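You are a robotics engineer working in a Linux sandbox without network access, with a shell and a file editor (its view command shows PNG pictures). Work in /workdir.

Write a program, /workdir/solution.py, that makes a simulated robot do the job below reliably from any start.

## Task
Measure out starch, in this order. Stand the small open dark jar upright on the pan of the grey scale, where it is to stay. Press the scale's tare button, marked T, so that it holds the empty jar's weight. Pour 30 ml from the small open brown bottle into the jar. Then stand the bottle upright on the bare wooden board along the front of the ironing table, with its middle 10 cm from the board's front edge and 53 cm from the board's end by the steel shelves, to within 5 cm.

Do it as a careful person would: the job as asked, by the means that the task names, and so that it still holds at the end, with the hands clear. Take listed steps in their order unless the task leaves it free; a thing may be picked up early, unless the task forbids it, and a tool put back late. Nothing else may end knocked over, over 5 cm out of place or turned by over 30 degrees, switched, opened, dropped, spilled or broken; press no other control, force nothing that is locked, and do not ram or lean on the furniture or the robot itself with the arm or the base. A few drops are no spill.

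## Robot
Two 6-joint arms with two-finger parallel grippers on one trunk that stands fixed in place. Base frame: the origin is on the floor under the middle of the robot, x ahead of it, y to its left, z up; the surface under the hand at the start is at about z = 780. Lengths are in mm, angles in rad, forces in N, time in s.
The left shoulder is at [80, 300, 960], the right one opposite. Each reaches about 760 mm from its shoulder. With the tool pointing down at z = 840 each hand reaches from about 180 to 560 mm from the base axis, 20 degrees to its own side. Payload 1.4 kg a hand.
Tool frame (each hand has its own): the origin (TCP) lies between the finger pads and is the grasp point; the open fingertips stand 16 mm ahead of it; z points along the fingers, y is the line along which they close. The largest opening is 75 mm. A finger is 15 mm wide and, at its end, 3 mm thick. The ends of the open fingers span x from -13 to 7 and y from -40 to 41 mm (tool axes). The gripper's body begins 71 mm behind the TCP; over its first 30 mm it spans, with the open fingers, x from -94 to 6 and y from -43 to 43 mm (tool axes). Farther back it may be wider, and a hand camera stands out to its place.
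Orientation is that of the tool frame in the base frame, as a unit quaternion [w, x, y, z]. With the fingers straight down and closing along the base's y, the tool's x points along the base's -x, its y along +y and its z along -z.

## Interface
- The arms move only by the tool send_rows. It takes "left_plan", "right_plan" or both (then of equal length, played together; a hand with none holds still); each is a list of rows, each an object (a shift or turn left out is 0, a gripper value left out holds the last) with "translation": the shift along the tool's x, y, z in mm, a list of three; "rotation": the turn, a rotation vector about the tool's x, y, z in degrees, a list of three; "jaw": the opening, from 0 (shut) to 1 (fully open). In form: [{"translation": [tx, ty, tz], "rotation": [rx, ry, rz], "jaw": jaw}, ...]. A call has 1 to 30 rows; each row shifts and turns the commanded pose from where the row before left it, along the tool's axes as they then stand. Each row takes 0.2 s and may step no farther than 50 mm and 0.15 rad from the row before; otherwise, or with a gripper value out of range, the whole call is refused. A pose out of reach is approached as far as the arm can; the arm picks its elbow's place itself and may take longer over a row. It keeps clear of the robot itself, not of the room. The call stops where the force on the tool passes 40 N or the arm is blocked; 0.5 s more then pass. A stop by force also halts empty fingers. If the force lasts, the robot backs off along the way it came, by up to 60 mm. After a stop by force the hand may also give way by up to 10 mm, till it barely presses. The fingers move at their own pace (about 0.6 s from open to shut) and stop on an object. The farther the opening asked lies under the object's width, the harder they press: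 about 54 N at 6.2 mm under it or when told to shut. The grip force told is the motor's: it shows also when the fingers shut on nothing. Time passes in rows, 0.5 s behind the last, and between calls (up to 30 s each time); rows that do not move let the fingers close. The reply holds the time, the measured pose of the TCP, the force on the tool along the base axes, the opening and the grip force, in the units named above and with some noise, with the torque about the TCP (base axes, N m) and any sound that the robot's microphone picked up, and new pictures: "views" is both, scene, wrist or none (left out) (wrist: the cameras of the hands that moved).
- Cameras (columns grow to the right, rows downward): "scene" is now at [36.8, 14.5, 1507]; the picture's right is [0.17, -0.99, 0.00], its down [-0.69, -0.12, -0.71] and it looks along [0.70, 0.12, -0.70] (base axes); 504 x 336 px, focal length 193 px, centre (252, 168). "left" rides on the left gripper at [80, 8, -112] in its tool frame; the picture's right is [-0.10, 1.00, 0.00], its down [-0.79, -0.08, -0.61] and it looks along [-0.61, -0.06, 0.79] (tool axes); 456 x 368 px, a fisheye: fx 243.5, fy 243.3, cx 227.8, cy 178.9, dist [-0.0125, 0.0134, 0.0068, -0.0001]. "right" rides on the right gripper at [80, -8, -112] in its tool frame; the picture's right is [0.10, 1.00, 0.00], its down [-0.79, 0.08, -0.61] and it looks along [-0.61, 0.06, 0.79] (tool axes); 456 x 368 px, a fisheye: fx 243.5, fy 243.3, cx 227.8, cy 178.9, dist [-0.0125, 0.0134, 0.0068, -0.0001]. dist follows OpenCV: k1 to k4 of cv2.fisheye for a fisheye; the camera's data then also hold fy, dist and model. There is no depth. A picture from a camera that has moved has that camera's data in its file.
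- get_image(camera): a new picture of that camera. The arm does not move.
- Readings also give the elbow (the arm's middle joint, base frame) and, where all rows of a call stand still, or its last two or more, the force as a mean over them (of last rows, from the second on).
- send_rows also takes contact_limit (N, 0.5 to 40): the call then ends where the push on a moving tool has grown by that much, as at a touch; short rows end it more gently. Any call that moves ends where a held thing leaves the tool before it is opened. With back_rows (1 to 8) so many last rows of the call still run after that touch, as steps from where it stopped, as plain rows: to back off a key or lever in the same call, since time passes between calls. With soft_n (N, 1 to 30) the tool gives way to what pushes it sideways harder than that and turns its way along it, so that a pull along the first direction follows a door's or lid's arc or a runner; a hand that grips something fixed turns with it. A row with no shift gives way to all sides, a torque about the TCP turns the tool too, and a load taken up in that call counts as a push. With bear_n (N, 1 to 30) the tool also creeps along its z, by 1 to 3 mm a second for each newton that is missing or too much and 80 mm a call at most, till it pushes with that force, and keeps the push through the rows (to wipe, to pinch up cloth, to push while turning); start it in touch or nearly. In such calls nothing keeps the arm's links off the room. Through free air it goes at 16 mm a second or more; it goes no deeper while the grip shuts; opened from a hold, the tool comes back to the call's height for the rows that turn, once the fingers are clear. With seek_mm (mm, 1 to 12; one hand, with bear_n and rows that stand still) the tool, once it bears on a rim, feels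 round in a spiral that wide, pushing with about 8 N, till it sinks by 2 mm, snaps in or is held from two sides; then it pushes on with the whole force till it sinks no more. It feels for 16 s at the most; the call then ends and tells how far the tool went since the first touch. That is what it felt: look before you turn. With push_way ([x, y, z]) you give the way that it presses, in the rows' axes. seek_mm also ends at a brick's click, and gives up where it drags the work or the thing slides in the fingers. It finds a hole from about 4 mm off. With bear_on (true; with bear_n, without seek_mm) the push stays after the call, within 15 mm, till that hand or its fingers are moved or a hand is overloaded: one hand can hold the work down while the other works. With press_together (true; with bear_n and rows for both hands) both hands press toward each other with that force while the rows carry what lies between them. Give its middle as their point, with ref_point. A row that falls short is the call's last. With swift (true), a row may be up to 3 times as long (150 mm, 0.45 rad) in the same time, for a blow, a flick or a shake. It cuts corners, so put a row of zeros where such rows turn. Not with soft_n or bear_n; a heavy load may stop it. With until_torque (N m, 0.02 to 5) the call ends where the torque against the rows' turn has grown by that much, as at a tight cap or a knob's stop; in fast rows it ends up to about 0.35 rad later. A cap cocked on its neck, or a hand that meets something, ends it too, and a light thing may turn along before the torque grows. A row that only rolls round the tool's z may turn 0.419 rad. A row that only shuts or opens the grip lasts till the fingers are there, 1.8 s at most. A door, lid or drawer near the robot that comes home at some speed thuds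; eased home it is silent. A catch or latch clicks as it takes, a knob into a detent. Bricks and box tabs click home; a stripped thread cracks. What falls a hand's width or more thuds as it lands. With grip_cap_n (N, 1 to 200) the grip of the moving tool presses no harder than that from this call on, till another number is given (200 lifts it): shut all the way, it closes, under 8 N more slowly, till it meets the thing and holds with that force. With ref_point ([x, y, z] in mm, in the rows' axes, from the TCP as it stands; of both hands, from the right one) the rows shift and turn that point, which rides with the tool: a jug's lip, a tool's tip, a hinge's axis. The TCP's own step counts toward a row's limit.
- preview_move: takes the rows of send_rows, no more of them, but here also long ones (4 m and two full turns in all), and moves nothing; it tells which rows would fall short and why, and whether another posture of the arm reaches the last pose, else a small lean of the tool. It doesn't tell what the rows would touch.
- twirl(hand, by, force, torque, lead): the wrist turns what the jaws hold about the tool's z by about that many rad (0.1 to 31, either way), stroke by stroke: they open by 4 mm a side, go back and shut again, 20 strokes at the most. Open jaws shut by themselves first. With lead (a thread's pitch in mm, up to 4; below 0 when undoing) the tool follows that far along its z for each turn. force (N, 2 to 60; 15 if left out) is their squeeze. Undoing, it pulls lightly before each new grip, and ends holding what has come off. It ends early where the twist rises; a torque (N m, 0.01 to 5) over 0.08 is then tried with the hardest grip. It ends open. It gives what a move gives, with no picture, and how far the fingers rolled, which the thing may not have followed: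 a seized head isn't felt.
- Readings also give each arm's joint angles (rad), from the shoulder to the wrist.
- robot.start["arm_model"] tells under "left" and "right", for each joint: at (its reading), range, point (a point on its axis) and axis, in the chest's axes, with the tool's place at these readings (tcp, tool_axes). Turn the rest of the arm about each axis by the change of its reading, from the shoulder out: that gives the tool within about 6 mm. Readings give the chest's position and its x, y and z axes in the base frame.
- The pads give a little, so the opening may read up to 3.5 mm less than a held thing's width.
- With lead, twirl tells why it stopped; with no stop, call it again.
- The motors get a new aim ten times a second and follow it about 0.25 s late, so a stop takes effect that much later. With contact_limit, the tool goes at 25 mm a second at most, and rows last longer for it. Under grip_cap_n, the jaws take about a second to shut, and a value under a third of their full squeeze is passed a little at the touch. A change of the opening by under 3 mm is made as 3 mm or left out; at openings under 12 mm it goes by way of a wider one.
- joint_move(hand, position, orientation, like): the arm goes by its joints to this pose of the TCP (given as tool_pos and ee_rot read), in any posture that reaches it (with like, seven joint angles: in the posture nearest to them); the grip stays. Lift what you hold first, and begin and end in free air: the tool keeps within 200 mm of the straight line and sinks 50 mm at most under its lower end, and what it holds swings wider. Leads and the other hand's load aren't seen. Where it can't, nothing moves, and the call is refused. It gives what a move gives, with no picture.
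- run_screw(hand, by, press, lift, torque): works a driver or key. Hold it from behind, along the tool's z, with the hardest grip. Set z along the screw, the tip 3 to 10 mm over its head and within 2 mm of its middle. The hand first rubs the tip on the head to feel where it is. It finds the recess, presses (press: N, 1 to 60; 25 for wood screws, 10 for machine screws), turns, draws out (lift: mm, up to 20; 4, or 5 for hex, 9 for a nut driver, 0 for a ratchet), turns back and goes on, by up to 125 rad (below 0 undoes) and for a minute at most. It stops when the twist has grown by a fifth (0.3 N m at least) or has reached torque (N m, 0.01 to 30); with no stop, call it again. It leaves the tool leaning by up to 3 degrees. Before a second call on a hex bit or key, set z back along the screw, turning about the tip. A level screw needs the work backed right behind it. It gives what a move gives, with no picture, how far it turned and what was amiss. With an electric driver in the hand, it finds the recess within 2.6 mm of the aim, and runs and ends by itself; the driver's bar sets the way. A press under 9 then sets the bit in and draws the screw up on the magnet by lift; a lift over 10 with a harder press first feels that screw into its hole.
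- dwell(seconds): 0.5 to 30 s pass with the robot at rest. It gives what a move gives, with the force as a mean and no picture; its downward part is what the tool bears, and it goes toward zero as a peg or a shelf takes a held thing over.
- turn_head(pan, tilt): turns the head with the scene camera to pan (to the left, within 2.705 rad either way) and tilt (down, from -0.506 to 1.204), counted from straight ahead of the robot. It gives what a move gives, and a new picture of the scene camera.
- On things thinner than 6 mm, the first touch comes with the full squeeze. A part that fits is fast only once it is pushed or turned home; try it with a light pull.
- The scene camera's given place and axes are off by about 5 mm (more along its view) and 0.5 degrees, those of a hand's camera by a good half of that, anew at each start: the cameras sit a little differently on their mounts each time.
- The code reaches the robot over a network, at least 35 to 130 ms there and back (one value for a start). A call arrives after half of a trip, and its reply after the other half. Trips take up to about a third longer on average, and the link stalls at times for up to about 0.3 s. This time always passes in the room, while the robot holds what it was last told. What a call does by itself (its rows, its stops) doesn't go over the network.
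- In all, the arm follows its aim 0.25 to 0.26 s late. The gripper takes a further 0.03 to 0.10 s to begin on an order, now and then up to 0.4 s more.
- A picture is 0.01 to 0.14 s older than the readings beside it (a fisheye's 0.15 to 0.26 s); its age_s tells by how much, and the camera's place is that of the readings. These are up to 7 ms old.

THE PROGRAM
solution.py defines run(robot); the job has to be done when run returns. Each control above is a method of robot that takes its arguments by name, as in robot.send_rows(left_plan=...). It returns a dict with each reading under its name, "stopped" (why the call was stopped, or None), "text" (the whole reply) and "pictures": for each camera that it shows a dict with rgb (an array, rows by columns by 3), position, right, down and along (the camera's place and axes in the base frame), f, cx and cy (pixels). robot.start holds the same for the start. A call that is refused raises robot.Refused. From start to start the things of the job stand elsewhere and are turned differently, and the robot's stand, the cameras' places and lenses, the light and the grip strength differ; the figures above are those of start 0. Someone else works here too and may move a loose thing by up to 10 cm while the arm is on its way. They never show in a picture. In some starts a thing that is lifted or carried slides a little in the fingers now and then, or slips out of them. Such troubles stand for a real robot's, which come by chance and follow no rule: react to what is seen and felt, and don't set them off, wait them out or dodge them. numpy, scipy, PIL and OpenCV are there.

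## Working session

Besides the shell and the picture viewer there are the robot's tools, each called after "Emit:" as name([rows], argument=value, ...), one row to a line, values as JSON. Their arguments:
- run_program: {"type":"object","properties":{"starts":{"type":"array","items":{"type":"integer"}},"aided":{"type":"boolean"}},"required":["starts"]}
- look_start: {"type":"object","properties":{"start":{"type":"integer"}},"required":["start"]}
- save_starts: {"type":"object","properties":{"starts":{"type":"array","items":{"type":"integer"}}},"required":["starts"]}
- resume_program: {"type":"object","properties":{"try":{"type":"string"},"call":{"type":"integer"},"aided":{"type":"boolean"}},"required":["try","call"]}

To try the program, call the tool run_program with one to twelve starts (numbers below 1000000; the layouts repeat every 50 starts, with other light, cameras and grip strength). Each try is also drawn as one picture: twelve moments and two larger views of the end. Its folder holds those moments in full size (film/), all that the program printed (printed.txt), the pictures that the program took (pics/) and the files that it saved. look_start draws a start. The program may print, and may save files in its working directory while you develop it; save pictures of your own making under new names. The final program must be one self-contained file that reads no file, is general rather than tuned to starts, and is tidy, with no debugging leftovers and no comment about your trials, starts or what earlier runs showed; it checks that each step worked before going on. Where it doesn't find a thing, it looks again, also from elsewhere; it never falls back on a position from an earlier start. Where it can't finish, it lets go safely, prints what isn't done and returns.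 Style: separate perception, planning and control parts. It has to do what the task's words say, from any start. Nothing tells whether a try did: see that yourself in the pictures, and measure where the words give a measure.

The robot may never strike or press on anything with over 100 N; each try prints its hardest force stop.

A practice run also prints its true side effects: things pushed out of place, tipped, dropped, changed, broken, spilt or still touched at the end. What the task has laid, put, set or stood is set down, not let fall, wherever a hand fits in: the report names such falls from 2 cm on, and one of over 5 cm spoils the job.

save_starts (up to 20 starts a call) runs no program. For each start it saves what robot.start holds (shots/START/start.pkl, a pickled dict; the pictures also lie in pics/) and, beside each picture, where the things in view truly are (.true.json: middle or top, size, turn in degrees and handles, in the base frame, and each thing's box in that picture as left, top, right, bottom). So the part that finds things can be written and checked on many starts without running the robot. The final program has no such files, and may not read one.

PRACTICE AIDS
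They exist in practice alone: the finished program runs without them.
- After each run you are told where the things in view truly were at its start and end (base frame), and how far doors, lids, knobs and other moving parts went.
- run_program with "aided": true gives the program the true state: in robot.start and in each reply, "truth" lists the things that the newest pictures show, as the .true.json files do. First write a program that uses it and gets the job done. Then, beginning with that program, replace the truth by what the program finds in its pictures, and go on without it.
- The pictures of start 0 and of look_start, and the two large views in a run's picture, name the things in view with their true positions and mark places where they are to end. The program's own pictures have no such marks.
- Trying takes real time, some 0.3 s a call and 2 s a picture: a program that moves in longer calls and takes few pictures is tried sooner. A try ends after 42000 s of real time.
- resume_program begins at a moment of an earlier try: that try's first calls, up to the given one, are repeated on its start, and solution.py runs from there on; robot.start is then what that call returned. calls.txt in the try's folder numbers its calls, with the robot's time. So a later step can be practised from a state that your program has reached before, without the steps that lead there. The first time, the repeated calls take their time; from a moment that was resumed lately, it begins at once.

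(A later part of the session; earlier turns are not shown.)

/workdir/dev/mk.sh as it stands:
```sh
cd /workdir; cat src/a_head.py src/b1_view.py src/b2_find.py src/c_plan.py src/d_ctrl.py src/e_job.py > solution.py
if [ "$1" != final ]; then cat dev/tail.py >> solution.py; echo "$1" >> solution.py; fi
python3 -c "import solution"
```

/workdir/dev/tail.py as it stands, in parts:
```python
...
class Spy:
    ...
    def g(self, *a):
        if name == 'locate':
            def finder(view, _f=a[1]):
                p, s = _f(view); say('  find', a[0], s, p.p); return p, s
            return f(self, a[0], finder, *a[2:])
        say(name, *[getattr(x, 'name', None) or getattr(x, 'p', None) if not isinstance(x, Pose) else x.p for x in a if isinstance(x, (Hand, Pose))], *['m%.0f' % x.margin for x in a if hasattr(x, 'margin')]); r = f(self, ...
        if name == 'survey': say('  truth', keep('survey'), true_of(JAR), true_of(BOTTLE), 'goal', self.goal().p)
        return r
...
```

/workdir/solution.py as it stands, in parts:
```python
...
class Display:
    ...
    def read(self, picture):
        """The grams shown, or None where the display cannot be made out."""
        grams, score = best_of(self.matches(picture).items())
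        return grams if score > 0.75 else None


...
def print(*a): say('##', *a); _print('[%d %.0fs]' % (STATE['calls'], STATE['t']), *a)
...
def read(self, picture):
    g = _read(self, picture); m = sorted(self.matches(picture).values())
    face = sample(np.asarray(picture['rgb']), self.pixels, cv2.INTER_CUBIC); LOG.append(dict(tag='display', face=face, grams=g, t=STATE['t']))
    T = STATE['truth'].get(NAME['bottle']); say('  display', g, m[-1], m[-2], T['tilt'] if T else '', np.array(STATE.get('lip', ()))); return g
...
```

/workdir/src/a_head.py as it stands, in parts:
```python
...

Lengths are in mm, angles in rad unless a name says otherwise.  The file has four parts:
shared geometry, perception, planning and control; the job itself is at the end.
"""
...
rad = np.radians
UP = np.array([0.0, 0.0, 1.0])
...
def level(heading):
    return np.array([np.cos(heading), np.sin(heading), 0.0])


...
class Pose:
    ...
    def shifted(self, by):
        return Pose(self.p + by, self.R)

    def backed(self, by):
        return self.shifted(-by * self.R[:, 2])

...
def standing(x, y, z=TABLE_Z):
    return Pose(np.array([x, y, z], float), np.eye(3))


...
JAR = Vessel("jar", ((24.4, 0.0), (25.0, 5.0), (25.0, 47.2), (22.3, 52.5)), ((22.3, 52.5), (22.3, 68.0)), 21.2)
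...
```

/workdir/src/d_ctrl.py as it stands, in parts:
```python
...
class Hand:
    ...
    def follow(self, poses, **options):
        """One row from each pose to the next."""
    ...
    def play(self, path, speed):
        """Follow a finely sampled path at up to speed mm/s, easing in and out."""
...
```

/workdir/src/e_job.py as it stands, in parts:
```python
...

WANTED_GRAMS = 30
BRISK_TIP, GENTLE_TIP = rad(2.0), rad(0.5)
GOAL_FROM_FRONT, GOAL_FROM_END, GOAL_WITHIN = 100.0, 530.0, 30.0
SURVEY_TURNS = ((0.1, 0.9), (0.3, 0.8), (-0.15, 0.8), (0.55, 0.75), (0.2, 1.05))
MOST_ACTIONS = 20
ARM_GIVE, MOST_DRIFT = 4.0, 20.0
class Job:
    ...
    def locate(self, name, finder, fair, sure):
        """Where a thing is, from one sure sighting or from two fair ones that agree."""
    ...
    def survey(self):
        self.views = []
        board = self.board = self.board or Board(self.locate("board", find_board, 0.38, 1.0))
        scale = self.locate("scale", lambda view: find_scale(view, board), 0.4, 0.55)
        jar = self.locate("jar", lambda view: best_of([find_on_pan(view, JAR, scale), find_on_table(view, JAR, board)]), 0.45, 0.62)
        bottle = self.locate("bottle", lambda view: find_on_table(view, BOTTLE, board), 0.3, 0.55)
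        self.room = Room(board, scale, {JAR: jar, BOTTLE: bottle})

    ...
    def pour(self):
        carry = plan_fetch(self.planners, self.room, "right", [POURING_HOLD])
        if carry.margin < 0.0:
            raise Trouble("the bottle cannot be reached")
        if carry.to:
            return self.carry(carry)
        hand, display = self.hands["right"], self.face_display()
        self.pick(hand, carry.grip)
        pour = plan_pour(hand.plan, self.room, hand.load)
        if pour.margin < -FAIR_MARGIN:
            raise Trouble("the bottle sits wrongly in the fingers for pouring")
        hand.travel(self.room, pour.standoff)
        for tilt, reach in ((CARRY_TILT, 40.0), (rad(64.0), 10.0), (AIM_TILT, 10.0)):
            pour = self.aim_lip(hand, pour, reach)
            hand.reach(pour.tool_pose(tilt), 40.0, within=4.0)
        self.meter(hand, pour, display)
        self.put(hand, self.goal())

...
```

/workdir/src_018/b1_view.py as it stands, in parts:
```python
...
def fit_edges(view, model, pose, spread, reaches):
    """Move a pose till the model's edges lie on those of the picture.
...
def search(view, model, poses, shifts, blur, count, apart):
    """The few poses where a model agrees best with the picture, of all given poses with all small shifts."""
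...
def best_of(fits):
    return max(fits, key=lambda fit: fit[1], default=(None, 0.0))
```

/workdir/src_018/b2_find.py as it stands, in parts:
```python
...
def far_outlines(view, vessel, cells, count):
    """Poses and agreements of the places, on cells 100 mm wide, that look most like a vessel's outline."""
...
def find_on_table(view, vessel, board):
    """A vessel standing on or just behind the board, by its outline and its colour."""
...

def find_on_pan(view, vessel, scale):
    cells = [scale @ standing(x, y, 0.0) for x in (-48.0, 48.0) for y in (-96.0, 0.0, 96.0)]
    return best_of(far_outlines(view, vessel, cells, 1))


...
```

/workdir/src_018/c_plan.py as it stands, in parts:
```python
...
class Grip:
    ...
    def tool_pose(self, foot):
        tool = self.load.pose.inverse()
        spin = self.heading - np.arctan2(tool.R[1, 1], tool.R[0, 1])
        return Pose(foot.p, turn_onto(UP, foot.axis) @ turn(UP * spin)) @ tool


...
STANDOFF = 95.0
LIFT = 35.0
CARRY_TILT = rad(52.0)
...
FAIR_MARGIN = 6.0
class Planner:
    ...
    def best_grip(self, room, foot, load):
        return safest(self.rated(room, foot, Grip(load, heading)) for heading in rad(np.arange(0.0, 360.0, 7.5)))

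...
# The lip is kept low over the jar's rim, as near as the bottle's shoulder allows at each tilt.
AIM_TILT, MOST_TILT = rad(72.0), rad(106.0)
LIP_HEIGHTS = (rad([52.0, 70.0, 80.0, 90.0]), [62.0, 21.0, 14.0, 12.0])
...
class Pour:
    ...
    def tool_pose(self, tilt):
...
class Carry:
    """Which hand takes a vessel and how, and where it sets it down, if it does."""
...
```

```bash
cd /workdir; cat runs/020_start102/printed.txt; python3 - <<'E'
from PIL import Image
ims=[Image.open(f'runs/020_start102/pics/{n}_scene.png') for n in ('084','085','086','103')]
W=Image.new('RGB',(1008*1,672*1))
for i,im in enumerate(ims): W.paste(im,((i%2)*504,(i//2)*336))
W=W.resize((1512,1008),Image.LANCZOS); W.save('v/a.png')
E
grep -n "##\|look" runs/020_start125/log.txt | cut -c1-200 | head -70
```

```text
[8 26s] Trouble: the jar may have been moved.
[28 65s] Trouble: the jar has left the fingers.
[35 84s] Trouble: the jar is not where it was.
[90 191s] Trouble: the bottle is not where it was.
[112 241s] Trouble: the bottle has left the fingers.
[118 258s] Trouble: the bottle may have been moved.
[147 320s] Trouble: the bottle is not where it was.
[199 395s] The scale shows 30 g of starch.
[218 435s] Done.
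9:   6   14.6 ## fake move jar [10.3 28.2  0. ]
13:  10   29.9   look #1 jar 0.68 mid [462.5  82.6 823.9] d [ -9.3 -11.7  10.1] lean [-1.2 -6.8] (array([466.,  60., 814.]), 0)
15:  13   32.9   look #2 jar 0.70 mid [467.2  80.7 830. ] d [ 5.4 -2.1  6.1] lean [-2.3 -6.5] (array([466.,  60., 814.]), 0)
17:  15   35.5   look #3 jar 0.72 mid [464.3  78.7 828.8] d [-3.4 -2.1 -1.2] lean [-1.4 -6.4] (array([466.,  60., 814.]), 0)
19:  17   37.8   look #4 jar 0.77 mid [463.6  75.2 829.1] d [ 1.3 -4.   0.3] lean [-4.8 -5.5] (array([466.,  60., 814.]), 0)
23:  24   46.6 ## fake slip jar
25:  27   52.8 ## Trouble: the jar has left the fingers.
36:  34   73.9   look #7 jar 0.72 mid [463.7  41.3 812.6] d [  6.1 -20.1  -1.4] lean [-0.9 -1.2] (array([463.,  53., 814.]), 0)
37:  34   73.9 ## Trouble: the jar may have been moved.
45:  37   84.0 ## fake move jar [-53.6  44.2   0. ]
49:  40   92.8   look #9 jar 0.58 mid [450.5  78.8 830.7] d [ 50.4 -24.6  17.1] lean [-7.5 -4.9] (array([463.,  53., 814.]), 0)
51:  40   92.8 ## Trouble: the jar may have been moved.
62:  46  116.1   look #11 jar 0.77 mid [459.7  41.3 811.9] d [ -1.9 -19.6  -2.1] lean [-1.1 -2.1] (array([463.,  53., 814.]), 0)
63:  46  116.1 ## Trouble: the jar may have been moved.
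71:  49  126.7 ## fake move jar [-1.2 50.5  0. ]
75:  53  137.8   look #13 jar 0.65 mid [459.   75.5 820.8] d [  2.2 -34.1   6.9] lean [-0.4 -5.1] (array([463.,  53., 814.]), 0)
76:  53  137.8 ## Trouble: the jar may have been moved.
87:  61  160.1   look #15 jar 0.72 mid [464.   40.7 814. ] d [  6.3 -20.7   0. ] lean [-0.9 -1.2] (array([463.,  53., 814.]), 0)
88:  61  160.1 ## Trouble: the jar may have been moved.
99:  67  178.2   look #17 jar 0.72 mid [462.3  39.5 812.3] d [  4.6 -21.7  -1.7] lean [-0.8 -1.6] (array([463.,  53., 814.]), 0)
101:  69  180.1   look #18 jar 0.72 mid [465.   41.8 812.7] d [2.9 2.2 0.4] lean [-1.  -1.4] (array([463.,  53., 814.]), 0)
103:  71  182.6   look #19 jar 0.73 mid [462.9  41.8 814.8] d [-2.2 -0.3  2. ] lean [-0.8 -0.9] (array([463.,  53., 814.]), 0)
105:  74  185.6   look #20 jar 0.66 mid [461.   42.5 815.7] d [-2.2  1.7  1. ] lean [-0.4 -2.5] (array([463.,  53., 814.]), 0)
126:  93  225.9   look #24 jar 0.74 mid [412.3 129.7 832.9] d [-1.1 20.7 19.1] lean [-1.4 -5.6] (array([413., 101., 814.]), 0)
128:  95  228.0   look #25 jar 0.76 mid [411.9 130.8 835.3] d [-0.2  1.4  2.4] lean [-1.7 -6.3] (array([413., 101., 814.]), 0)
130:  99  231.8   look #26 jar 0.77 mid [411.7 124.2 832.5] d [-0.6 -6.5 -2.8] lean [-1.3 -6.4] (array([413., 101., 814.]), 0)
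132: 101  234.1   look #27 jar 0.77 mid [408.9 120.9 831.7] d [-1.2 -3.  -0.7] lean [-3.8 -6.9] (array([413., 101., 814.]), 0)
164: 136  300.3 ## fake move bottle [-51.8  43.8   0. ]
168: 138  306.2   look #35 bottle 0.79 mid [309.  222.8 823. ] d [ 49.9 -53.1  -6.1] lean [ 0.1 -2.8] (array([310., 228., 829.]), 0)
169: 138  306.2 ## Trouble: the bottle may have been moved.
180: 144  323.0   look #37 bottle 0.76 mid [310.3 223.5 825.1] d [-0.3 -9.3 -4. ] lean [-0. -2.] (array([310., 228., 829.]), 0)
182: 147  325.7   look #38 bottle 0.74 mid [309.5 224.3 823.7] d [-1.4  0.4 -1.4] lean [ 0.5 -1.5] (array([310., 228., 829.]), 0)
184: 150  328.8   look #39 bottle 0.78 mid [310.1 224.  828.6] d [ 1.4 -1.   4.9] lean [-0.3 -0.8] (array([310., 228., 829.]), 0)
186: 152  331.1   look #40 bottle 0.79 mid [309.7 223.8 828.6] d [ 0.  -1.2 -0. ] lean [-0.7  0.4] (array([310., 228., 829.]), 0)
190: 156  336.1 ## fake slip bottle
192: 160  345.6 ## Trouble: the bottle has left the fingers.
199: 164  355.1 ## fake move bottle [-55.   31.6   0. ]
203: 166  363.1   look #43 bottle 0.30 mid [400.3 142.1 863.1] d [39.6 -7.7 34. ] lean [-0.9 -2.5] (array([416., 112., 829.]), 0)
204: 166  363.1 ## Trouble: the bottle is not where it was.
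214: 173  383.8   look #45 bottle 0.61 mid [402.8 133.3 824.5] d [-10.7  17.3  -4.3] lean [-3.4 -5.1] (array([416., 112., 829.]), 0)
216: 175  386.0   look #46 bottle 0.59 mid [400.4 133.6 831.4] d [-3.9  1.8  7. ] lean [-1.7 -6.7] (array([416., 112., 829.]), 0)
219: 180  393.9   look #47 bottle 0.63 mid [402.5 128.5 833.4] d [ 3.3 -6.1  2. ] lean [-3.1 -5.7] (array([416., 112., 829.]), 0)
221: 183  397.1   look #48 bottle 0.65 mid [400.7 126.2 837.4] d [-2.9 -1.7  4. ] lean [-1.8 -6.4] (array([416., 112., 829.]), 0)
227: 194  412.8   look #51 jar 0.78 mid [ 578.2 -123.8  937. ] d [18.3  3.4 18.1] lean [-8.2 -7.3] (array([ 573., -144.,  926.]), 3)
230: 198  416.9   look #53 jar 0.77 mid [ 580.3 -117.6  935.3] d [ 7.1 14.6 -0.8] lean [-5.4 -6.9] (array([ 573., -144.,  926.]), 3)
233: 202  421.4   look #55 jar 0.68 mid [ 573.2 -129.   936.3] d [-2.9 -4.9  1.7] lean [-7.1 -4. ] (array([ 573., -144.,  926.]), 3)
237: 205  424.6   look #57 jar 0.64 mid [ 571.5 -127.2  938.6] d [2.9 8.  2.9] lean [-5.7 -6.6] (array([ 573., -144.,  926.]), 3)
262: 230  446.4 ## The scale shows 30 g of starch.
279: 247  490.5   look #82 bottle 0.74 mid [410.4 117.2 826.6] d [  3.  -14.5  -2.4] lean [-1.2 -0.8] (array([410., 125., 829.]), 0)
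281: 249  492.5   look #83 bottle 0.73 mid [410.6 117.3 827.4] d [-0.1  0.5  0.8] lean [-0.8 -1.2] (array([410., 125., 829.]), 0)
283: 251  495.0   look #84 bottle 0.78 mid [409.4 116.5 828.8] d [-1.4 -0.6  1.3] lean [-0.7 -1.5] (array([410., 125., 829.]), 0)
285: 254  498.0   look #85 bottle 0.76 mid [408.8 118.  830.9] d [-0.4 -0.7  2.1] lean [-0.9  1.1] (array([410., 125., 829.]), 0)
302: 269  526.3 ## Done.
```

View /workdir/v/a.png

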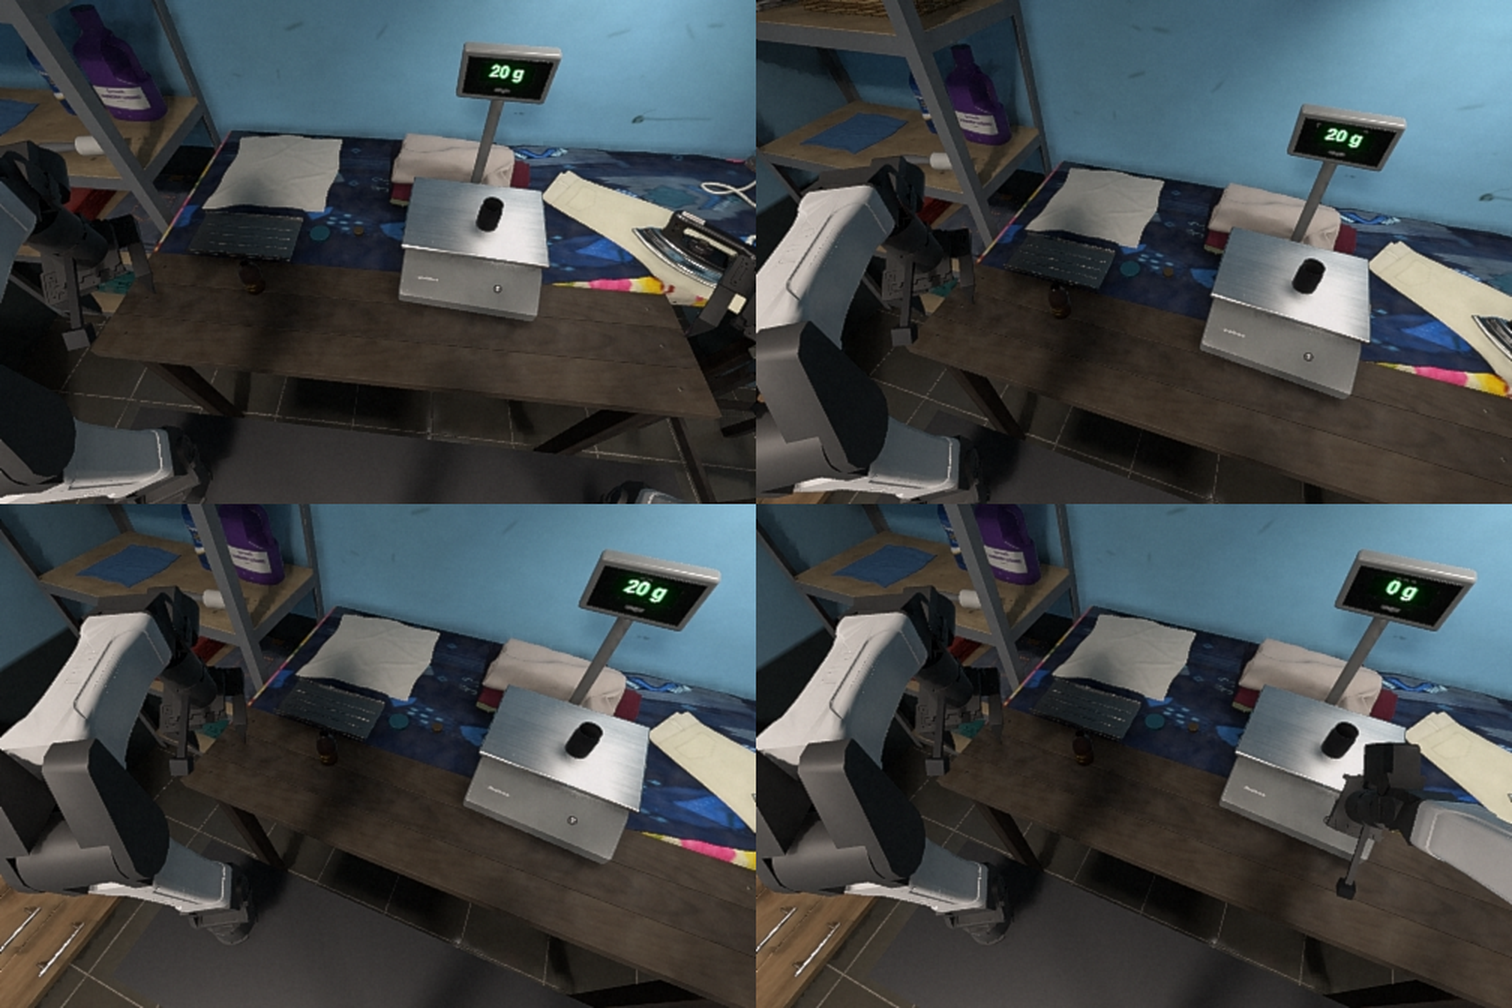

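```bash
cd /workdir; cp -r src src_020
sed -i 's/^MOST_ACTIONS = 20/MOST_ACTIONS = 30/; s/find_board, 0.38, 1.0/find_board, 0.34, 1.0/' src/e_job.py
sh dev/mk.sh final
python3 - <<'E'
import ast,re,collections
src=open('/workdir/solution.py').read()
tree=ast.parse(src)
defs=[]
for n in ast.walk(tree):
    if isinstance(n,(ast.FunctionDef,ast.ClassDef)): defs.append(n.name)
for n in tree.body:
    if isinstance(n,ast.Assign):
        for t in n.targets:
            for m in ast.walk(t):
                if isinstance(m,ast.Name): defs.append(m.id)
    if isinstance(n,(ast.Import,ast.ImportFrom)):
        for a in n.names: defs.append(a.asname or a.name)
for n in ast.walk(tree):
    if isinstance(n,ast.Attribute) and isinstance(n.ctx,ast.Store): defs.append(n.attr)
uses=collections.Counter()
for n in ast.walk(tree):
    if isinstance(n,ast.Name) and isinstance(n.ctx,ast.Load): uses[n.id]+=1
    if isinstance(n,ast.Attribute) and isinstance(n.ctx,ast.Load): uses[n.attr]+=1
print('unused',sorted({d for d in defs if not uses[d] and not d.startswith('__')}))
for f in ast.walk(tree):
    if isinstance(f,ast.FunctionDef):
        loads={n.id for n in ast.walk(f) if isinstance(n,ast.Name) and isinstance(n.ctx,ast.Load)}
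        st={n.id for n in ast.walk(f) if isinstance(n,ast.Name) and isinstance(n.ctx,ast.Store)}|{a.arg for a in f.args.args}
        u=st-loads-{'_','self'}
        if u: print(f.name,u)
print(len(src.splitlines()),'lines; longest',max(map(len,src.splitlines())))
print([ (i+1,len(l)) for i,l in enumerate(src.splitlines()) if len(l)>125])
E
grep -n "open(\|import \|truth\|pickle" solution.py; grep -h "find board" runs/01[5-9]*/log.txt runs/020*/log.txt | awk '{print $5}' | sort -n | head -12 | xargs
```

```text
unused ['ndimage', 'run']
1469 lines; longest 136
[(278, 130), (495, 136), (788, 130), (963, 126), (1194, 132), (1370, 128), (1385, 127)]
6:from dataclasses import dataclass, replace
7:from functools import partial
9:import cv2
10:import numpy as np
11:from scipy import ndimage
12:from scipy.optimize import least_squares
13:from scipy.spatial.transform import Rotation
0.37 0.38 0.39 0.40 0.40 0.42 0.42 0.42 0.42 0.43 0.43 0.43
```

```bash
cd /workdir; sed -i '/^from scipy import ndimage$/d' src/a_head.py; for f in src/*.py; do awk -v f=$f 'length>120{print f":"FNR": "$0}' $f; done
```

```text
src/b1_view.py:106:         return (1000.0 * offsets @ np.column_stack([right, np.cross(look, right)]) / (offsets @ look)[:, None]).astype(np.float32)
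src/b2_find.py:40:     return best_of(fit_edges(view, scale_edges, guess, [20, 20, 1.5, 0.003, 0.01, 0.07], (5, 3, 2, 2)) for guess in guesses)
src/b2_find.py:126:     fits = [fit_edges(view, model, pose, [5, 5, 12, 0, 0, 0], (3, 2, 2)) for pose in search(view, model, [guess], shifts, 1.2, 3, 10.0)]
src/c_plan.py:58:         return np.array([*forearm, [*wrist, 36.0], [*(wrist + 50.0 * swing_axis), 38.0], [*((wrist + knuckle) / 2), 36.0]])
src/c_plan.py:237:         for pose, spare in ((at, 0.0), (at.backed(STANDOFF), 12.0), (at.backed(STANDOFF / 2), 0.0), (at.shifted(UP * LIFT), 0.0)):
src/c_plan.py:337:         options.append((min(margin, 2 * FAIR_MARGIN), spot, [g.load for g in grips if g.margin >= min(margin, FAIR_MARGIN)]))
src/c_plan.py:376:             carries.append(Carry(hand, grip, to, min(grip.margin, planners[hand].best_grip(room, to, grip.load).margin)))
src/c_plan.py:412:     close = [wish.shifted(level(heading) * distance) for distance in (8.0, 16.0) for heading in rad([0.0, 45.0, -45.0, 90.0])]
src/d_ctrl.py:85:             places = np.interp(begin + (end - begin) * np.cumsum([0.0, *pace]) / pace.sum(), along, np.arange(len(path)))
src/e_job.py:49:         jar = self.locate("jar", lambda view: best_of([find_on_pan(view, JAR, scale), find_on_table(view, JAR, board)]), 0.45, 0.62)
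src/e_job.py:225:             hand.follow([pour.tool_pose(value) for value in np.linspace(tilt, AIM_TILT, 2 + int((tilt - AIM_TILT) / rad(5.0)))])
src/e_job.py:240:                 return hand.play([hand.pose, *(pour.tool_pose(tilt) for tilt in (rad(64.0), CARRY_TILT)), pour.standoff], 50.0)
```

```bash
cd /workdir; python3 - <<'E'
def sub(f,a,b):
    s=open(f).read(); assert s.count(a)==1,(f,a,s.count(a)); open(f,'w').write(s.replace(a,b))
sub('src/b1_view.py','''        return (1000.0 * offsets @ np.column_stack([right, np.cross(look, right)]) / (offsets @ look)[:, None]).astype(np.float32)
''','''        across = offsets @ np.column_stack([right, np.cross(look, right)])
        return (1000.0 * across / (offsets @ look)[:, None]).astype(np.float32)
''')
sub('src/b2_find.py','''    return best_of(fit_edges(view, scale_edges, guess, [20, 20, 1.5, 0.003, 0.01, 0.07], (5, 3, 2, 2)) for guess in guesses)
''','''    spread = [20, 20, 1.5, 0.003, 0.01, 0.07]
    return best_of(fit_edges(view, scale_edges, guess, spread, (5, 3, 2, 2)) for guess in guesses)
''')
sub('src/b2_find.py','''    fits = [fit_edges(view, model, pose, [5, 5, 12, 0, 0, 0], (3, 2, 2)) for pose in search(view, model, [guess], shifts, 1.2, 3, 10.0)]
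''','''    guesses = search(view, model, [guess], shifts, 1.2, 3, 10.0)
    fits = [fit_edges(view, model, pose, [5, 5, 12, 0, 0, 0], (3, 2, 2)) for pose in guesses]
''')
sub('src/c_plan.py','''        return np.array([*forearm, [*wrist, 36.0], [*(wrist + 50.0 * swing_axis), 38.0], [*((wrist + knuckle) / 2), 36.0]])
''','''        joints = [[*wrist, 36.0], [*(wrist + 50.0 * swing_axis), 38.0], [*((wrist + knuckle) / 2), 36.0]]
        return np.array(forearm + joints)
''')
sub('src/c_plan.py','''        for pose, spare in ((at, 0.0), (at.backed(STANDOFF), 12.0), (at.backed(STANDOFF / 2), 0.0), (at.shifted(UP * LIFT), 0.0)):
''','''        poses = (at, at.backed(STANDOFF), at.backed(STANDOFF / 2), at.shifted(UP * LIFT))
        for pose, spare in zip(poses, (0.0, 12.0, 0.0, 0.0)):
''')
sub('src/c_plan.py','''        options.append((min(margin, 2 * FAIR_MARGIN), spot, [g.load for g in grips if g.margin >= min(margin, FAIR_MARGIN)]))
''','''        holds = [grip.load for grip in grips if grip.margin >= min(margin, FAIR_MARGIN)]
        options.append((min(margin, 2 * FAIR_MARGIN), spot, holds))
''')
sub('src/c_plan.py','''            carries.append(Carry(hand, grip, to, min(grip.margin, planners[hand].best_grip(room, to, grip.load).margin)))
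''','''            setting_down = planners[hand].best_grip(room, to, grip.load)
            carries.append(Carry(hand, grip, to, min(grip.margin, setting_down.margin)))
''')
sub('src/c_plan.py','''    close = [wish.shifted(level(heading) * distance) for distance in (8.0, 16.0) for heading in rad([0.0, 45.0, -45.0, 90.0])]
''','''    close = [wish.shifted(level(heading) * distance)
             for distance in (8.0, 16.0) for heading in rad([0.0, 45.0, -45.0, 90.0])]
''')
sub('src/d_ctrl.py','''            places = np.interp(begin + (end - begin) * np.cumsum([0.0, *pace]) / pace.sum(), along, np.arange(len(path)))
''','''            covered = begin + (end - begin) * np.cumsum([0.0, *pace]) / pace.sum()
            places = np.interp(covered, along, np.arange(len(path)))
''')
sub('src/e_job.py','''        jar = self.locate("jar", lambda view: best_of([find_on_pan(view, JAR, scale), find_on_table(view, JAR, board)]), 0.45, 0.62)
''','''        jar = self.locate("jar", lambda view: find_jar(view, board, scale), 0.45, 0.62)
''')
sub('src/b2_find.py','''def find_on_pan(view, vessel, scale):
    cells = [scale @ standing(x, y, 0.0) for x in (-48.0, 48.0) for y in (-96.0, 0.0, 96.0)]
    return best_of(far_outlines(view, vessel, cells, 1))
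''','''def find_jar(view, board, scale):
    """The jar, on the scale's pan or on the table."""
    pan = [scale @ standing(x, y, 0.0) for x in (-48.0, 48.0) for y in (-96.0, 0.0, 96.0)]
    return best_of([*far_outlines(view, JAR, pan, 1), find_on_table(view, JAR, board)])
''')
sub('src/e_job.py','''            hand.follow([pour.tool_pose(value) for value in np.linspace(tilt, AIM_TILT, 2 + int((tilt - AIM_TILT) / rad(5.0)))])
''','''            way_back = np.linspace(tilt, AIM_TILT, 2 + int((tilt - AIM_TILT) / rad(5.0)))
            hand.follow([pour.tool_pose(value) for value in way_back])
''')
sub('src/e_job.py','''                return hand.play([hand.pose, *(pour.tool_pose(tilt) for tilt in (rad(64.0), CARRY_TILT)), pour.standoff], 50.0)
''','''                return hand.play([hand.pose, pour.tool_pose(NEAR_TILT), pour.tool_pose(CARRY_TILT), pour.standoff], 50.0)
''')
sub('src/e_job.py','''((CARRY_TILT, 40.0), (rad(64.0), 10.0), (AIM_TILT, 10.0))''','''((CARRY_TILT, 40.0), (NEAR_TILT, 10.0), (AIM_TILT, 10.0))''')
sub('src/c_plan.py','''AIM_TILT, MOST_TILT = rad(72.0), rad(106.0)''','''NEAR_TILT, AIM_TILT, MOST_TILT = rad(64.0), rad(72.0), rad(106.0)''')
sub('src/e_job.py','''                return hand.play([hand.pose, pour.tool_pose(NEAR_TILT), pour.tool_pose(CARRY_TILT), pour.standoff], 50.0)
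''','''                way_out = [pour.tool_pose(NEAR_TILT), pour.tool_pose(CARRY_TILT), pour.standoff]
                return hand.play([hand.pose, *way_out], 50.0)
''')
sub('src/e_job.py','''WANTED_GRAMS = 30
''','''WANTED_GRAMS = 30  # liquid starch weighs about 1 g a millilitre
''')
sub('src/a_head.py','''The file has four parts:
shared geometry, perception, planning and control; the job itself is at the end.''','''The file has four parts:
shared geometry, perception, planning and control; the job itself is at the end.''')
E
for f in src/*.py; do awk -v f=$f 'length>120{print f":"FNR": "$0}' $f; done; sh dev/mk.sh ""; grep -n "find_on_pan" -r src dev/tail.py
```

```text
(no output)
```

```bash
cd /workdir; sh dev/mk.sh final; tail -5 solution.py; md5sum solution.py
```

```text
            print(f"Not done: {words}.")


def run(robot):
    Job(robot).work()
12ffae683e050a4edb422e7d0976df6d  solution.py
```

Emit:
run_program(starts=[150])

```text
start 150: the program ran to its end; ended at 260 s after 158 calls; force stops 0; side effects: none; picture: runs/021_start150/film.png
truly, at the start (base frame, mm): small dark jar middle [467.0, 100.0, 814.0], turned 7.0 degrees; laundry scale pan top [661.0, -202.0, 893.0], turned -93.0 degrees; laundry scale tare button middle [496.0, -253.0, 845.0], slid to -0.0 (shut 0.0, open 2.0); brown starch bottle middle [497.0, 263.0, 829.0], turned -176.0 degrees; bare front board top [410.0, -30.0, 780.0], turned -90.0 degrees; iron rest middle [610.0, 414.0, 793.0], turned -90.0 degrees; small jar's cap middle [640.0, 224.0, 787.0], turned -90.0 degrees; laundry scale middle [636.0, -201.0, 997.0], turned -93.0 degrees; starch bottle's cap middle [660.0, 124.0, 787.0], turned -90.0 degrees
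truly, at the end (base frame, mm): small dark jar middle [621.0, -216.0, 925.0], turned -3.0 degrees; laundry scale pan top [661.0, -202.0, 893.0], turned -93.0 degrees; laundry scale tare button middle [497.0, -253.0, 845.0], slid to -0.0 (shut 0.0, open 2.0); brown starch bottle middle [375.0, 70.0, 829.0], turned 136.0 degrees; bare front board top [410.0, -30.0, 780.0], turned -90.0 degrees; iron rest middle [610.0, 414.0, 793.0], turned -90.0 degrees
truly, parts that move: laundry scale tare button slides from 0 (shut) to 2 (open) mm: -0 at the start, -0 to 2 on the way, -0 at the end
The scale shows 30 g of starch.
Done.
```

Emit:
run_program(starts=[30,31,32,33,34,35,36,37,38,39,40,41])

```text
start 30: the program ran to its end; ended at 311 s after 176 calls; force stops 0; side effects: none; picture: runs/022_start30/film.png
truly, at the start (base frame, mm): small dark jar middle [462.0, 108.0, 814.0], turned 164.0 degrees; laundry scale pan top [641.0, -106.0, 893.0], turned -95.0 degrees; laundry scale tare button middle [475.0, -152.0, 845.0], slid to -0.0 (shut 0.0, open 2.0); brown starch bottle middle [343.0, 343.0, 829.0], turned 146.0 degrees; bare front board top [410.0, 70.0, 780.0], turned -90.0 degrees; small jar's cap middle [640.0, 283.0, 787.0], turned -90.0 degrees; iron rest middle [610.0, 473.0, 793.0], turned -90.0 degrees; starch bottle's cap middle [660.0, 183.0, 787.0], turned -90.0 degrees; laundry scale middle [617.0, -103.0, 997.0], turned -95.0 degrees; iron's heat dial middle [651.0, -645.0, 838.0], turned to 0.0 degrees (shut 0.0, open 270.0); iron middle [661.0, -634.0, 840.0], turned 50.0 degrees
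truly, at the end (base frame, mm): small dark jar middle [612.0, -126.0, 925.0], turned 111.0 degrees; laundry scale pan top [641.0, -105.0, 893.0], turned -95.0 degrees; laundry scale tare button middle [475.0, -152.0, 845.0], slid to -0.0 (shut 0.0, open 2.0); brown starch bottle middle [390.0, 171.0, 829.0], turned 144.0 degrees; bare front board top [410.0, 70.0, 780.0], turned -90.0 degrees; iron rest middle [610.0, 473.0, 793.0], turned -90.0 degrees
truly, parts that move: laundry scale tare button slides from 0 (shut) to 2 (open) mm: -0 at the start, -0 to 2 on the way, -0 at the end; iron's heat dial turns from 0 (shut) to 270 (open) degrees: 0 at the start, 0 to 0 on the way, 0 at the end
The scale shows 30 g of starch.
Done.

start 31: the program ran to its end; ended at 299 s after 171 calls; force stops 0; side effects: none; picture: runs/022_start31/film.png
truly, at the start (base frame, mm): small dark jar middle [406.0, 145.0, 814.0], turned 99.0 degrees; laundry scale pan top [591.0, -106.0, 893.0], turned -95.0 degrees; laundry scale tare button middle [425.0, -152.0, 845.0], slid to -0.0 (shut 0.0, open 2.0); brown starch bottle middle [355.0, 311.0, 829.0], turned 159.0 degrees; bare front board top [360.0, 70.0, 780.0], turned -90.0 degrees; iron rest middle [560.0, 422.0, 793.0], turned -90.0 degrees; small jar's cap middle [590.0, 232.0, 787.0], turned -90.0 degrees; laundry scale middle [567.0, -103.0, 997.0], turned -95.0 degrees; starch bottle's cap middle [610.0, 132.0, 787.0], turned -90.0 degrees; iron's heat dial middle [601.0, -645.0, 838.0], turned to 0.0 degrees (shut 0.0, open 270.0); iron middle [611.0, -634.0, 840.0], turned 50.0 degrees
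truly, at the end (base frame, mm): small dark jar middle [579.0, -101.0, 926.0], turned 91.0 degrees; laundry scale pan top [591.0, -105.0, 893.0], turned -95.0 degrees; laundry scale tare button middle [425.0, -152.0, 845.0], slid to -0.0 (shut 0.0, open 2.0); brown starch bottle middle [318.0, 169.0, 829.0], turned 121.0 degrees; bare front board top [360.0, 70.0, 780.0], turned -90.0 degrees; iron rest middle [560.0, 422.0, 793.0], turned -90.0 degrees; iron's heat dial middle [601.0, -645.0, 838.0], turned to 0.0 degrees (shut 0.0, open 270.0); small jar's cap middle [590.0, 232.0, 787.0], turned -90.0 degrees; iron middle [611.0, -634.0, 840.0], turned 50.0 degrees
truly, parts that move: laundry scale tare button slides from 0 (shut) to 2 (open) mm: -0 at the start, -0 to 2 on the way, -0 at the end; iron's heat dial turns from 0 (shut) to 270 (open) degrees: 0 at the start, 0 to 0 on the way, 0 at the end
The scale shows 30 g of starch.
Done.

start 32: the program ran to its end; ended at 313 s after 173 calls; force stops 0; side effects: none; picture: runs/022_start32/film.png
truly, at the start (base frame, mm): small dark jar middle [474.0, 46.0, 814.0], turned -47.0 degrees; laundry scale pan top [691.0, -206.0, 893.0], turned -95.0 degrees; laundry scale tare button middle [525.0, -252.0, 845.0], slid to -0.0 (shut 0.0, open 2.0); brown starch bottle middle [431.0, 245.0, 829.0], turned -26.0 degrees; bare front board top [460.0, -30.0, 780.0], turned -90.0 degrees; iron rest middle [660.0, 383.0, 793.0], turned -90.0 degrees; laundry scale middle [667.0, -203.0, 997.0], turned -95.0 degrees; small jar's cap middle [690.0, 193.0, 787.0], turned -90.0 degrees; starch bottle's cap middle [710.0, 93.0, 787.0], turned -90.0 degrees
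truly, at the end (base frame, mm): small dark jar middle [637.0, -260.0, 924.0], turned -71.0 degrees; laundry scale pan top [691.0, -205.0, 893.0], turned -95.0 degrees; laundry scale tare button middle [525.0, -252.0, 845.0], slid to -0.0 (shut 0.0, open 2.0); brown starch bottle middle [416.0, 89.0, 829.0], turned -54.0 degrees; bare front board top [460.0, -30.0, 780.0], turned -90.0 degrees; iron rest middle [660.0, 383.0, 793.0], turned -90.0 degrees
truly, parts that move: laundry scale tare button slides from 0 (shut) to 2 (open) mm: -0 at the start, -0 to 2 on the way, -0 at the end
Trouble: the jar may have been moved.
The scale shows 30 g of starch.
Done.

start 33: the program ran to its end; ended at 318 s after 178 calls; force stops 0; side effects: none; picture: runs/022_start33/film.png
truly, at the start (base frame, mm): small dark jar middle [438.0, 103.0, 814.0], turned 68.0 degrees; laundry scale pan top [632.0, -158.0, 892.0], turned -97.0 degrees; laundry scale tare button middle [464.0, -198.0, 845.0], slid to -0.0 (shut 0.0, open 2.0); brown starch bottle middle [471.0, 327.0, 829.0], turned -32.0 degrees; bare front board top [410.0, 20.0, 780.0], turned -90.0 degrees; iron rest middle [610.0, 420.0, 793.0], turned -90.0 degrees; small jar's cap middle [640.0, 230.0, 787.0], turned -90.0 degrees; laundry scale middle [608.0, -155.0, 996.0], turned -97.0 degrees; starch bottle's cap middle [660.0, 130.0, 787.0], turned -90.0 degrees
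truly, at the end (base frame, mm): small dark jar middle [620.0, -159.0, 925.0], turned 81.0 degrees; laundry scale pan top [632.0, -158.0, 892.0], turned -97.0 degrees; laundry scale tare button middle [464.0, -198.0, 845.0], slid to -0.0 (shut 0.0, open 2.0); brown starch bottle middle [370.0, 116.0, 829.0], turned -62.0 degrees; bare front board top [410.0, 20.0, 780.0], turned -90.0 degrees; iron rest middle [610.0, 420.0, 793.0], turned -90.0 degrees
truly, parts that move: laundry scale tare button slides from 0 (shut) to 2 (open) mm: -0 at the start, -0 to 2 on the way, -0 at the end
The scale shows 30 g of starch.
Done.

start 34: the program ran to its end; ended at 280 s after 155 calls; force stops 0; side effects: none; picture: runs/022_start34/film.png
truly, at the start (base frame, mm): small dark jar middle [537.0, 99.0, 814.0], turned 147.0 degrees; laundry scale pan top [723.0, -199.0, 896.0], turned -91.0 degrees; laundry scale tare button middle [561.0, -257.0, 845.0], slid to -0.0 (shut 0.0, open 2.0); brown starch bottle middle [539.0, 314.0, 829.0], turned 8.0 degrees; bare front board top [460.0, -30.0, 780.0], turned -90.0 degrees; small jar's cap middle [690.0, 293.0, 787.0], turned -90.0 degrees; iron rest middle [660.0, 483.0, 793.0], turned -90.0 degrees; laundry scale middle [696.0, -199.0, 1000.0], turned -91.0 degrees; starch bottle's cap middle [710.0, 193.0, 787.0], turned -90.0 degrees
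truly, at the end (base frame, mm): small dark jar middle [677.0, -258.0, 927.0], turned 138.0 degrees; laundry scale pan top [723.0, -199.0, 896.0], turned -91.0 degrees; laundry scale tare button middle [561.0, -257.0, 845.0], slid to -0.0 (shut 0.0, open 2.0); brown starch bottle middle [421.0, 79.0, 829.0], turned -50.0 degrees; bare front board top [460.0, -30.0, 780.0], turned -90.0 degrees; iron rest middle [660.0, 483.0, 793.0], turned -90.0 degrees
truly, parts that move: laundry scale tare button slides from 0 (shut) to 2 (open) mm: -0 at the start, -0 to 2 on the way, -0 at the end
The scale shows 30 g of starch.
Done.

start 35: the program ran to its end; ended at 335 s after 189 calls; force stops 0; side effects: none; picture: runs/022_start35/film.png
truly, at the start (base frame, mm): small dark jar middle [376.0, 183.0, 814.0], turned -133.0 degrees; laundry scale pan top [621.0, -99.0, 897.0], turned -91.0 degrees; laundry scale tare button middle [459.0, -156.0, 845.0], slid to -0.0 (shut 0.0, open 2.0); brown starch bottle middle [391.0, 390.0, 829.0], turned -176.0 degrees; bare front board top [360.0, 70.0, 780.0], turned -90.0 degrees; iron rest middle [560.0, 373.0, 793.0], turned -90.0 degrees; small jar's cap middle [590.0, 183.0, 787.0], turned -90.0 degrees; laundry scale middle [593.0, -98.0, 1001.0], turned -91.0 degrees; starch bottle's cap middle [610.0, 83.0, 787.0], turned -90.0 degrees; iron's heat dial middle [601.0, -645.0, 838.0], turned to 0.0 degrees (shut 0.0, open 270.0); iron middle [611.0, -634.0, 840.0], turned 50.0 degrees
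truly, at the end (base frame, mm): small dark jar middle [567.0, -117.0, 927.0], turned 160.0 degrees; laundry scale pan top [621.0, -99.0, 897.0], turned -91.0 degrees; laundry scale tare button middle [459.0, -156.0, 845.0], slid to -0.0 (shut 0.0, open 2.0); brown starch bottle middle [321.0, 166.0, 829.0], turned 147.0 degrees; bare front board top [360.0, 70.0, 780.0], turned -90.0 degrees; iron rest middle [560.0, 373.0, 793.0], turned -90.0 degrees; iron's heat dial middle [601.0, -645.0, 838.0], turned to 0.0 degrees (shut 0.0, open 270.0); iron middle [611.0, -634.0, 840.0], turned 50.0 degrees
truly, parts that move: laundry scale tare button slides from 0 (shut) to 2 (open) mm: -0 at the start, -0 to 2 on the way, -0 at the end; iron's heat dial turns from 0 (shut) to 270 (open) degrees: 0 at the start, 0 to 0 on the way, 0 at the end
Trouble: the jar may have been moved.
The scale shows 30 g of starch.
Done.

start 36: the program ran to its end; ended at 298 s after 177 calls; force stops 0; side effects: none; picture: runs/022_start36/film.png
truly, at the start (base frame, mm): small dark jar middle [445.0, 93.0, 814.0], turned -23.0 degrees; laundry scale pan top [587.0, -163.0, 894.0], turned -98.0 degrees; laundry scale tare button middle [419.0, -201.0, 845.0], slid to -0.0 (shut 0.0, open 2.0); brown starch bottle middle [402.0, 272.0, 829.0], turned 44.0 degrees; bare front board top [360.0, 20.0, 780.0], turned -90.0 degrees; laundry scale middle [562.0, -160.0, 998.0], turned -98.0 degrees; iron rest middle [560.0, 390.0, 793.0], turned -90.0 degrees; small jar's cap middle [590.0, 200.0, 787.0], turned -90.0 degrees; starch bottle's cap middle [610.0, 100.0, 787.0], turned -90.0 degrees; green scarf middle [795.0, -150.0, 835.0], its own corners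 [[726.0, 34.0, 822.0], [684.0, -328.0, 811.0], [702.0, -316.0, 819.0], [732.0, 31.0, 828.0]], 21% lying open; maroon wrap middle [804.0, -153.0, 853.0], its own corners [[731.0, 35.0, 835.0], [709.0, -324.0, 835.0], [705.0, -322.0, 837.0], [737.0, 31.0, 846.0]], 22% lying open; striped towel middle [809.0, -153.0, 815.0], its own corners [[737.0, 34.0, 816.0], [688.0, -312.0, 802.0], [692.0, -315.0, 807.0], [755.0, 29.0, 827.0]], 22% lying open; iron's heat dial middle [601.0, -695.0, 838.0], turned to 0.0 degrees (shut 0.0, open 270.0)
truly, at the end (base frame, mm): small dark jar middle [575.0, -154.0, 927.0], turned -38.0 degrees; laundry scale pan top [587.0, -163.0, 894.0], turned -98.0 degrees; laundry scale tare button middle [419.0, -201.0, 845.0], slid to -0.0 (shut 0.0, open 2.0); brown starch bottle middle [321.0, 121.0, 829.0], turned 14.0 degrees; bare front board top [360.0, 20.0, 780.0], turned -90.0 degrees; iron rest middle [560.0, 390.0, 793.0], turned -90.0 degrees; laundry scale middle [562.0, -160.0, 998.0], turned -98.0 degrees
truly, parts that move: laundry scale tare button slides from 0 (shut) to 2 (open) mm: -0 at the start, -0 to 2 on the way, -0 at the end; iron's heat dial turns from 0 (shut) to 270 (open) degrees: 0 at the start, 0 to 0 on the way, 0 at the end
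The scale shows 30 g of starch.
Done.

start 37: the program ran to its end; ended at 272 s after 161 calls; force stops 0; side effects: none; picture: runs/022_start37/film.png
truly, at the start (base frame, mm): small dark jar middle [414.0, 111.0, 814.0], turned 174.0 degrees; laundry scale pan top [691.0, -206.0, 893.0], turned -95.0 degrees; laundry scale tare button middle [525.0, -252.0, 845.0], slid to -0.0 (shut 0.0, open 2.0); brown starch bottle middle [369.0, 207.0, 829.0], turned -105.0 degrees; bare front board top [460.0, -30.0, 780.0], turned -90.0 degrees; iron rest middle [660.0, 382.0, 793.0], turned -90.0 degrees; laundry scale middle [667.0, -203.0, 997.0], turned -95.0 degrees; small jar's cap middle [690.0, 192.0, 787.0], turned -90.0 degrees; starch bottle's cap middle [710.0, 92.0, 787.0], turned -90.0 degrees
truly, at the end (base frame, mm): small dark jar middle [632.0, -266.0, 924.0], turned 107.0 degrees; laundry scale pan top [691.0, -205.0, 893.0], turned -95.0 degrees; laundry scale tare button middle [525.0, -252.0, 845.0], slid to -0.0 (shut 0.0, open 2.0); brown starch bottle middle [420.0, 73.0, 829.0], turned -124.0 degrees; bare front board top [460.0, -30.0, 780.0], turned -90.0 degrees; iron rest middle [660.0, 382.0, 793.0], turned -90.0 degrees
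truly, parts that move: laundry scale tare button slides from 0 (shut) to 2 (open) mm: -0 at the start, -0 to 2 on the way, -0 at the end
The scale shows 30 g of starch.
Done.

start 38: the program ran to its end; ended at 311 s after 172 calls; force stops 0; side effects: none; picture: runs/022_start38/film.png
truly, at the start (base frame, mm): small dark jar middle [359.0, 100.0, 814.0], turned -10.0 degrees; laundry scale pan top [569.0, -123.0, 891.0], turned -95.0 degrees; laundry scale tare button middle [403.0, -169.0, 845.0], slid to -0.0 (shut 0.0, open 2.0); brown starch bottle middle [317.0, 234.0, 829.0], turned -57.0 degrees; bare front board top [360.0, 20.0, 780.0], turned -90.0 degrees; iron rest middle [560.0, 327.0, 793.0], turned -90.0 degrees; laundry scale middle [546.0, -121.0, 995.0], turned -95.0 degrees; small jar's cap middle [590.0, 137.0, 787.0], turned -90.0 degrees; starch bottle's cap middle [610.0, 37.0, 787.0], turned -90.0 degrees; maroon wrap middle [790.0, -103.0, 848.0], its own corners [[704.0, 84.0, 832.0], [697.0, -277.0, 830.0], [693.0, -276.0, 832.0], [710.0, 78.0, 842.0]], 24% lying open; green scarf middle [787.0, -103.0, 831.0], its own corners [[702.0, 83.0, 820.0], [673.0, -283.0, 808.0], [690.0, -270.0, 815.0], [708.0, 79.0, 825.0]], 23% lying open; iron's heat dial middle [601.0, -695.0, 838.0], turned to 0.0 degrees (shut 0.0, open 270.0)
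truly, at the end (base frame, mm): small dark jar middle [565.0, -122.0, 925.0], turned -115.0 degrees; laundry scale pan top [569.0, -123.0, 891.0], turned -95.0 degrees; laundry scale tare button middle [403.0, -169.0, 845.0], slid to -0.0 (shut 0.0, open 2.0); brown starch bottle middle [330.0, 116.0, 829.0], turned -58.0 degrees; bare front board top [360.0, 20.0, 780.0], turned -90.0 degrees; iron rest middle [560.0, 327.0, 793.0], turned -90.0 degrees
truly, parts that move: laundry scale tare button slides from 0 (shut) to 2 (open) mm: -0 at the start, -0 to 2 on the way, -0 at the end; iron's heat dial turns from 0 (shut) to 270 (open) degrees: 0 at the start, 0 to 0 on the way, 0 at the end
The scale shows 30 g of starch.
Done.

start 39: the program ran to its end; ended at 247 s after 144 calls; force stops 0; side effects: none; picture: runs/022_start39/film.png
truly, at the start (base frame, mm): small dark jar middle [350.0, 159.0, 814.0], turned -64.0 degrees; laundry scale pan top [673.0, -149.0, 896.0], turned -91.0 degrees; laundry scale tare button middle [511.0, -206.0, 845.0], slid to -0.0 (shut 0.0, open 2.0); brown starch bottle middle [444.0, 196.0, 829.0], turned -155.0 degrees; bare front board top [410.0, 20.0, 780.0], turned -90.0 degrees; small jar's cap middle [640.0, 249.0, 787.0], turned -90.0 degrees; iron rest middle [610.0, 439.0, 793.0], turned -90.0 degrees; laundry scale middle [646.0, -149.0, 1000.0], turned -91.0 degrees; starch bottle's cap middle [660.0, 149.0, 787.0], turned -90.0 degrees
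truly, at the end (base frame, mm): small dark jar middle [614.0, -175.0, 926.0], turned -136.0 degrees; laundry scale pan top [673.0, -149.0, 896.0], turned -91.0 degrees; laundry scale tare button middle [511.0, -206.0, 845.0], slid to -0.0 (shut 0.0, open 2.0); brown starch bottle middle [390.0, 124.0, 829.0], turned -163.0 degrees; bare front board top [410.0, 20.0, 780.0], turned -90.0 degrees; iron rest middle [610.0, 439.0, 793.0], turned -90.0 degrees
truly, parts that move: laundry scale tare button slides from 0 (shut) to 2 (open) mm: -0 at the start, -0 to 2 on the way, -0 at the end
The scale shows 30 g of starch.
Done.

start 40: the program ran to its end; ended at 282 s after 150 calls; force stops 0; side effects: none; picture: runs/022_start40/film.png
truly, at the start (base frame, mm): small dark jar middle [373.0, 158.0, 814.0], turned 73.0 degrees; laundry scale pan top [641.0, -156.0, 893.0], turned -95.0 degrees; laundry scale tare button middle [475.0, -202.0, 845.0], slid to -0.0 (shut 0.0, open 2.0); brown starch bottle middle [451.0, 376.0, 829.0], turned -80.0 degrees; bare front board top [410.0, 20.0, 780.0], turned -90.0 degrees; small jar's cap middle [640.0, 346.0, 787.0], turned -90.0 degrees; laundry scale middle [617.0, -153.0, 997.0], turned -95.0 degrees; starch bottle's cap middle [660.0, 246.0, 787.0], turned -90.0 degrees; iron rest middle [610.0, 536.0, 793.0], turned -90.0 degrees
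truly, at the end (base frame, mm): small dark jar middle [621.0, -172.0, 926.0], turned 6.0 degrees; laundry scale pan top [641.0, -155.0, 893.0], turned -95.0 degrees; laundry scale tare button middle [475.0, -202.0, 845.0], slid to -0.0 (shut 0.0, open 2.0); brown starch bottle middle [383.0, 115.0, 829.0], turned -117.0 degrees; bare front board top [410.0, 20.0, 780.0], turned -90.0 degrees; iron rest middle [610.0, 536.0, 793.0], turned -90.0 degrees; small jar's cap middle [640.0, 346.0, 787.0], turned -90.0 degrees
truly, parts that move: laundry scale tare button slides from 0 (shut) to 2 (open) mm: -0 at the start, -0 to 2 on the way, -0 at the end
The scale shows 30 g of starch.
Done.

start 41: the program ran to its end; ended at 294 s after 172 calls; force stops 0; side effects: none; picture: runs/022_start41/film.png
truly, at the start (base frame, mm): small dark jar middle [568.0, 187.0, 814.0], turned -112.0 degrees; laundry scale pan top [691.0, -106.0, 893.0], turned -95.0 degrees; laundry scale tare button middle [525.0, -152.0, 845.0], slid to -0.0 (shut 0.0, open 2.0); brown starch bottle middle [411.0, 275.0, 829.0], turned 175.0 degrees; bare front board top [460.0, 70.0, 780.0], turned -90.0 degrees; small jar's cap middle [690.0, 320.0, 787.0], turned -90.0 degrees; starch bottle's cap middle [710.0, 220.0, 787.0], turned -90.0 degrees; iron rest middle [660.0, 510.0, 793.0], turned -90.0 degrees; laundry scale middle [667.0, -103.0, 997.0], turned -95.0 degrees
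truly, at the end (base frame, mm): small dark jar middle [638.0, -156.0, 924.0], turned 113.0 degrees; laundry scale pan top [691.0, -105.0, 893.0], turned -95.0 degrees; laundry scale tare button middle [525.0, -152.0, 845.0], slid to -0.0 (shut 0.0, open 2.0); brown starch bottle middle [414.0, 150.0, 829.0], turned 151.0 degrees; bare front board top [460.0, 70.0, 780.0], turned -90.0 degrees
truly, parts that move: laundry scale tare button slides from 0 (shut) to 2 (open) mm: -0 at the start, -0 to 2 on the way, -0 at the end
The scale shows 30 g of starch.
Done.
```

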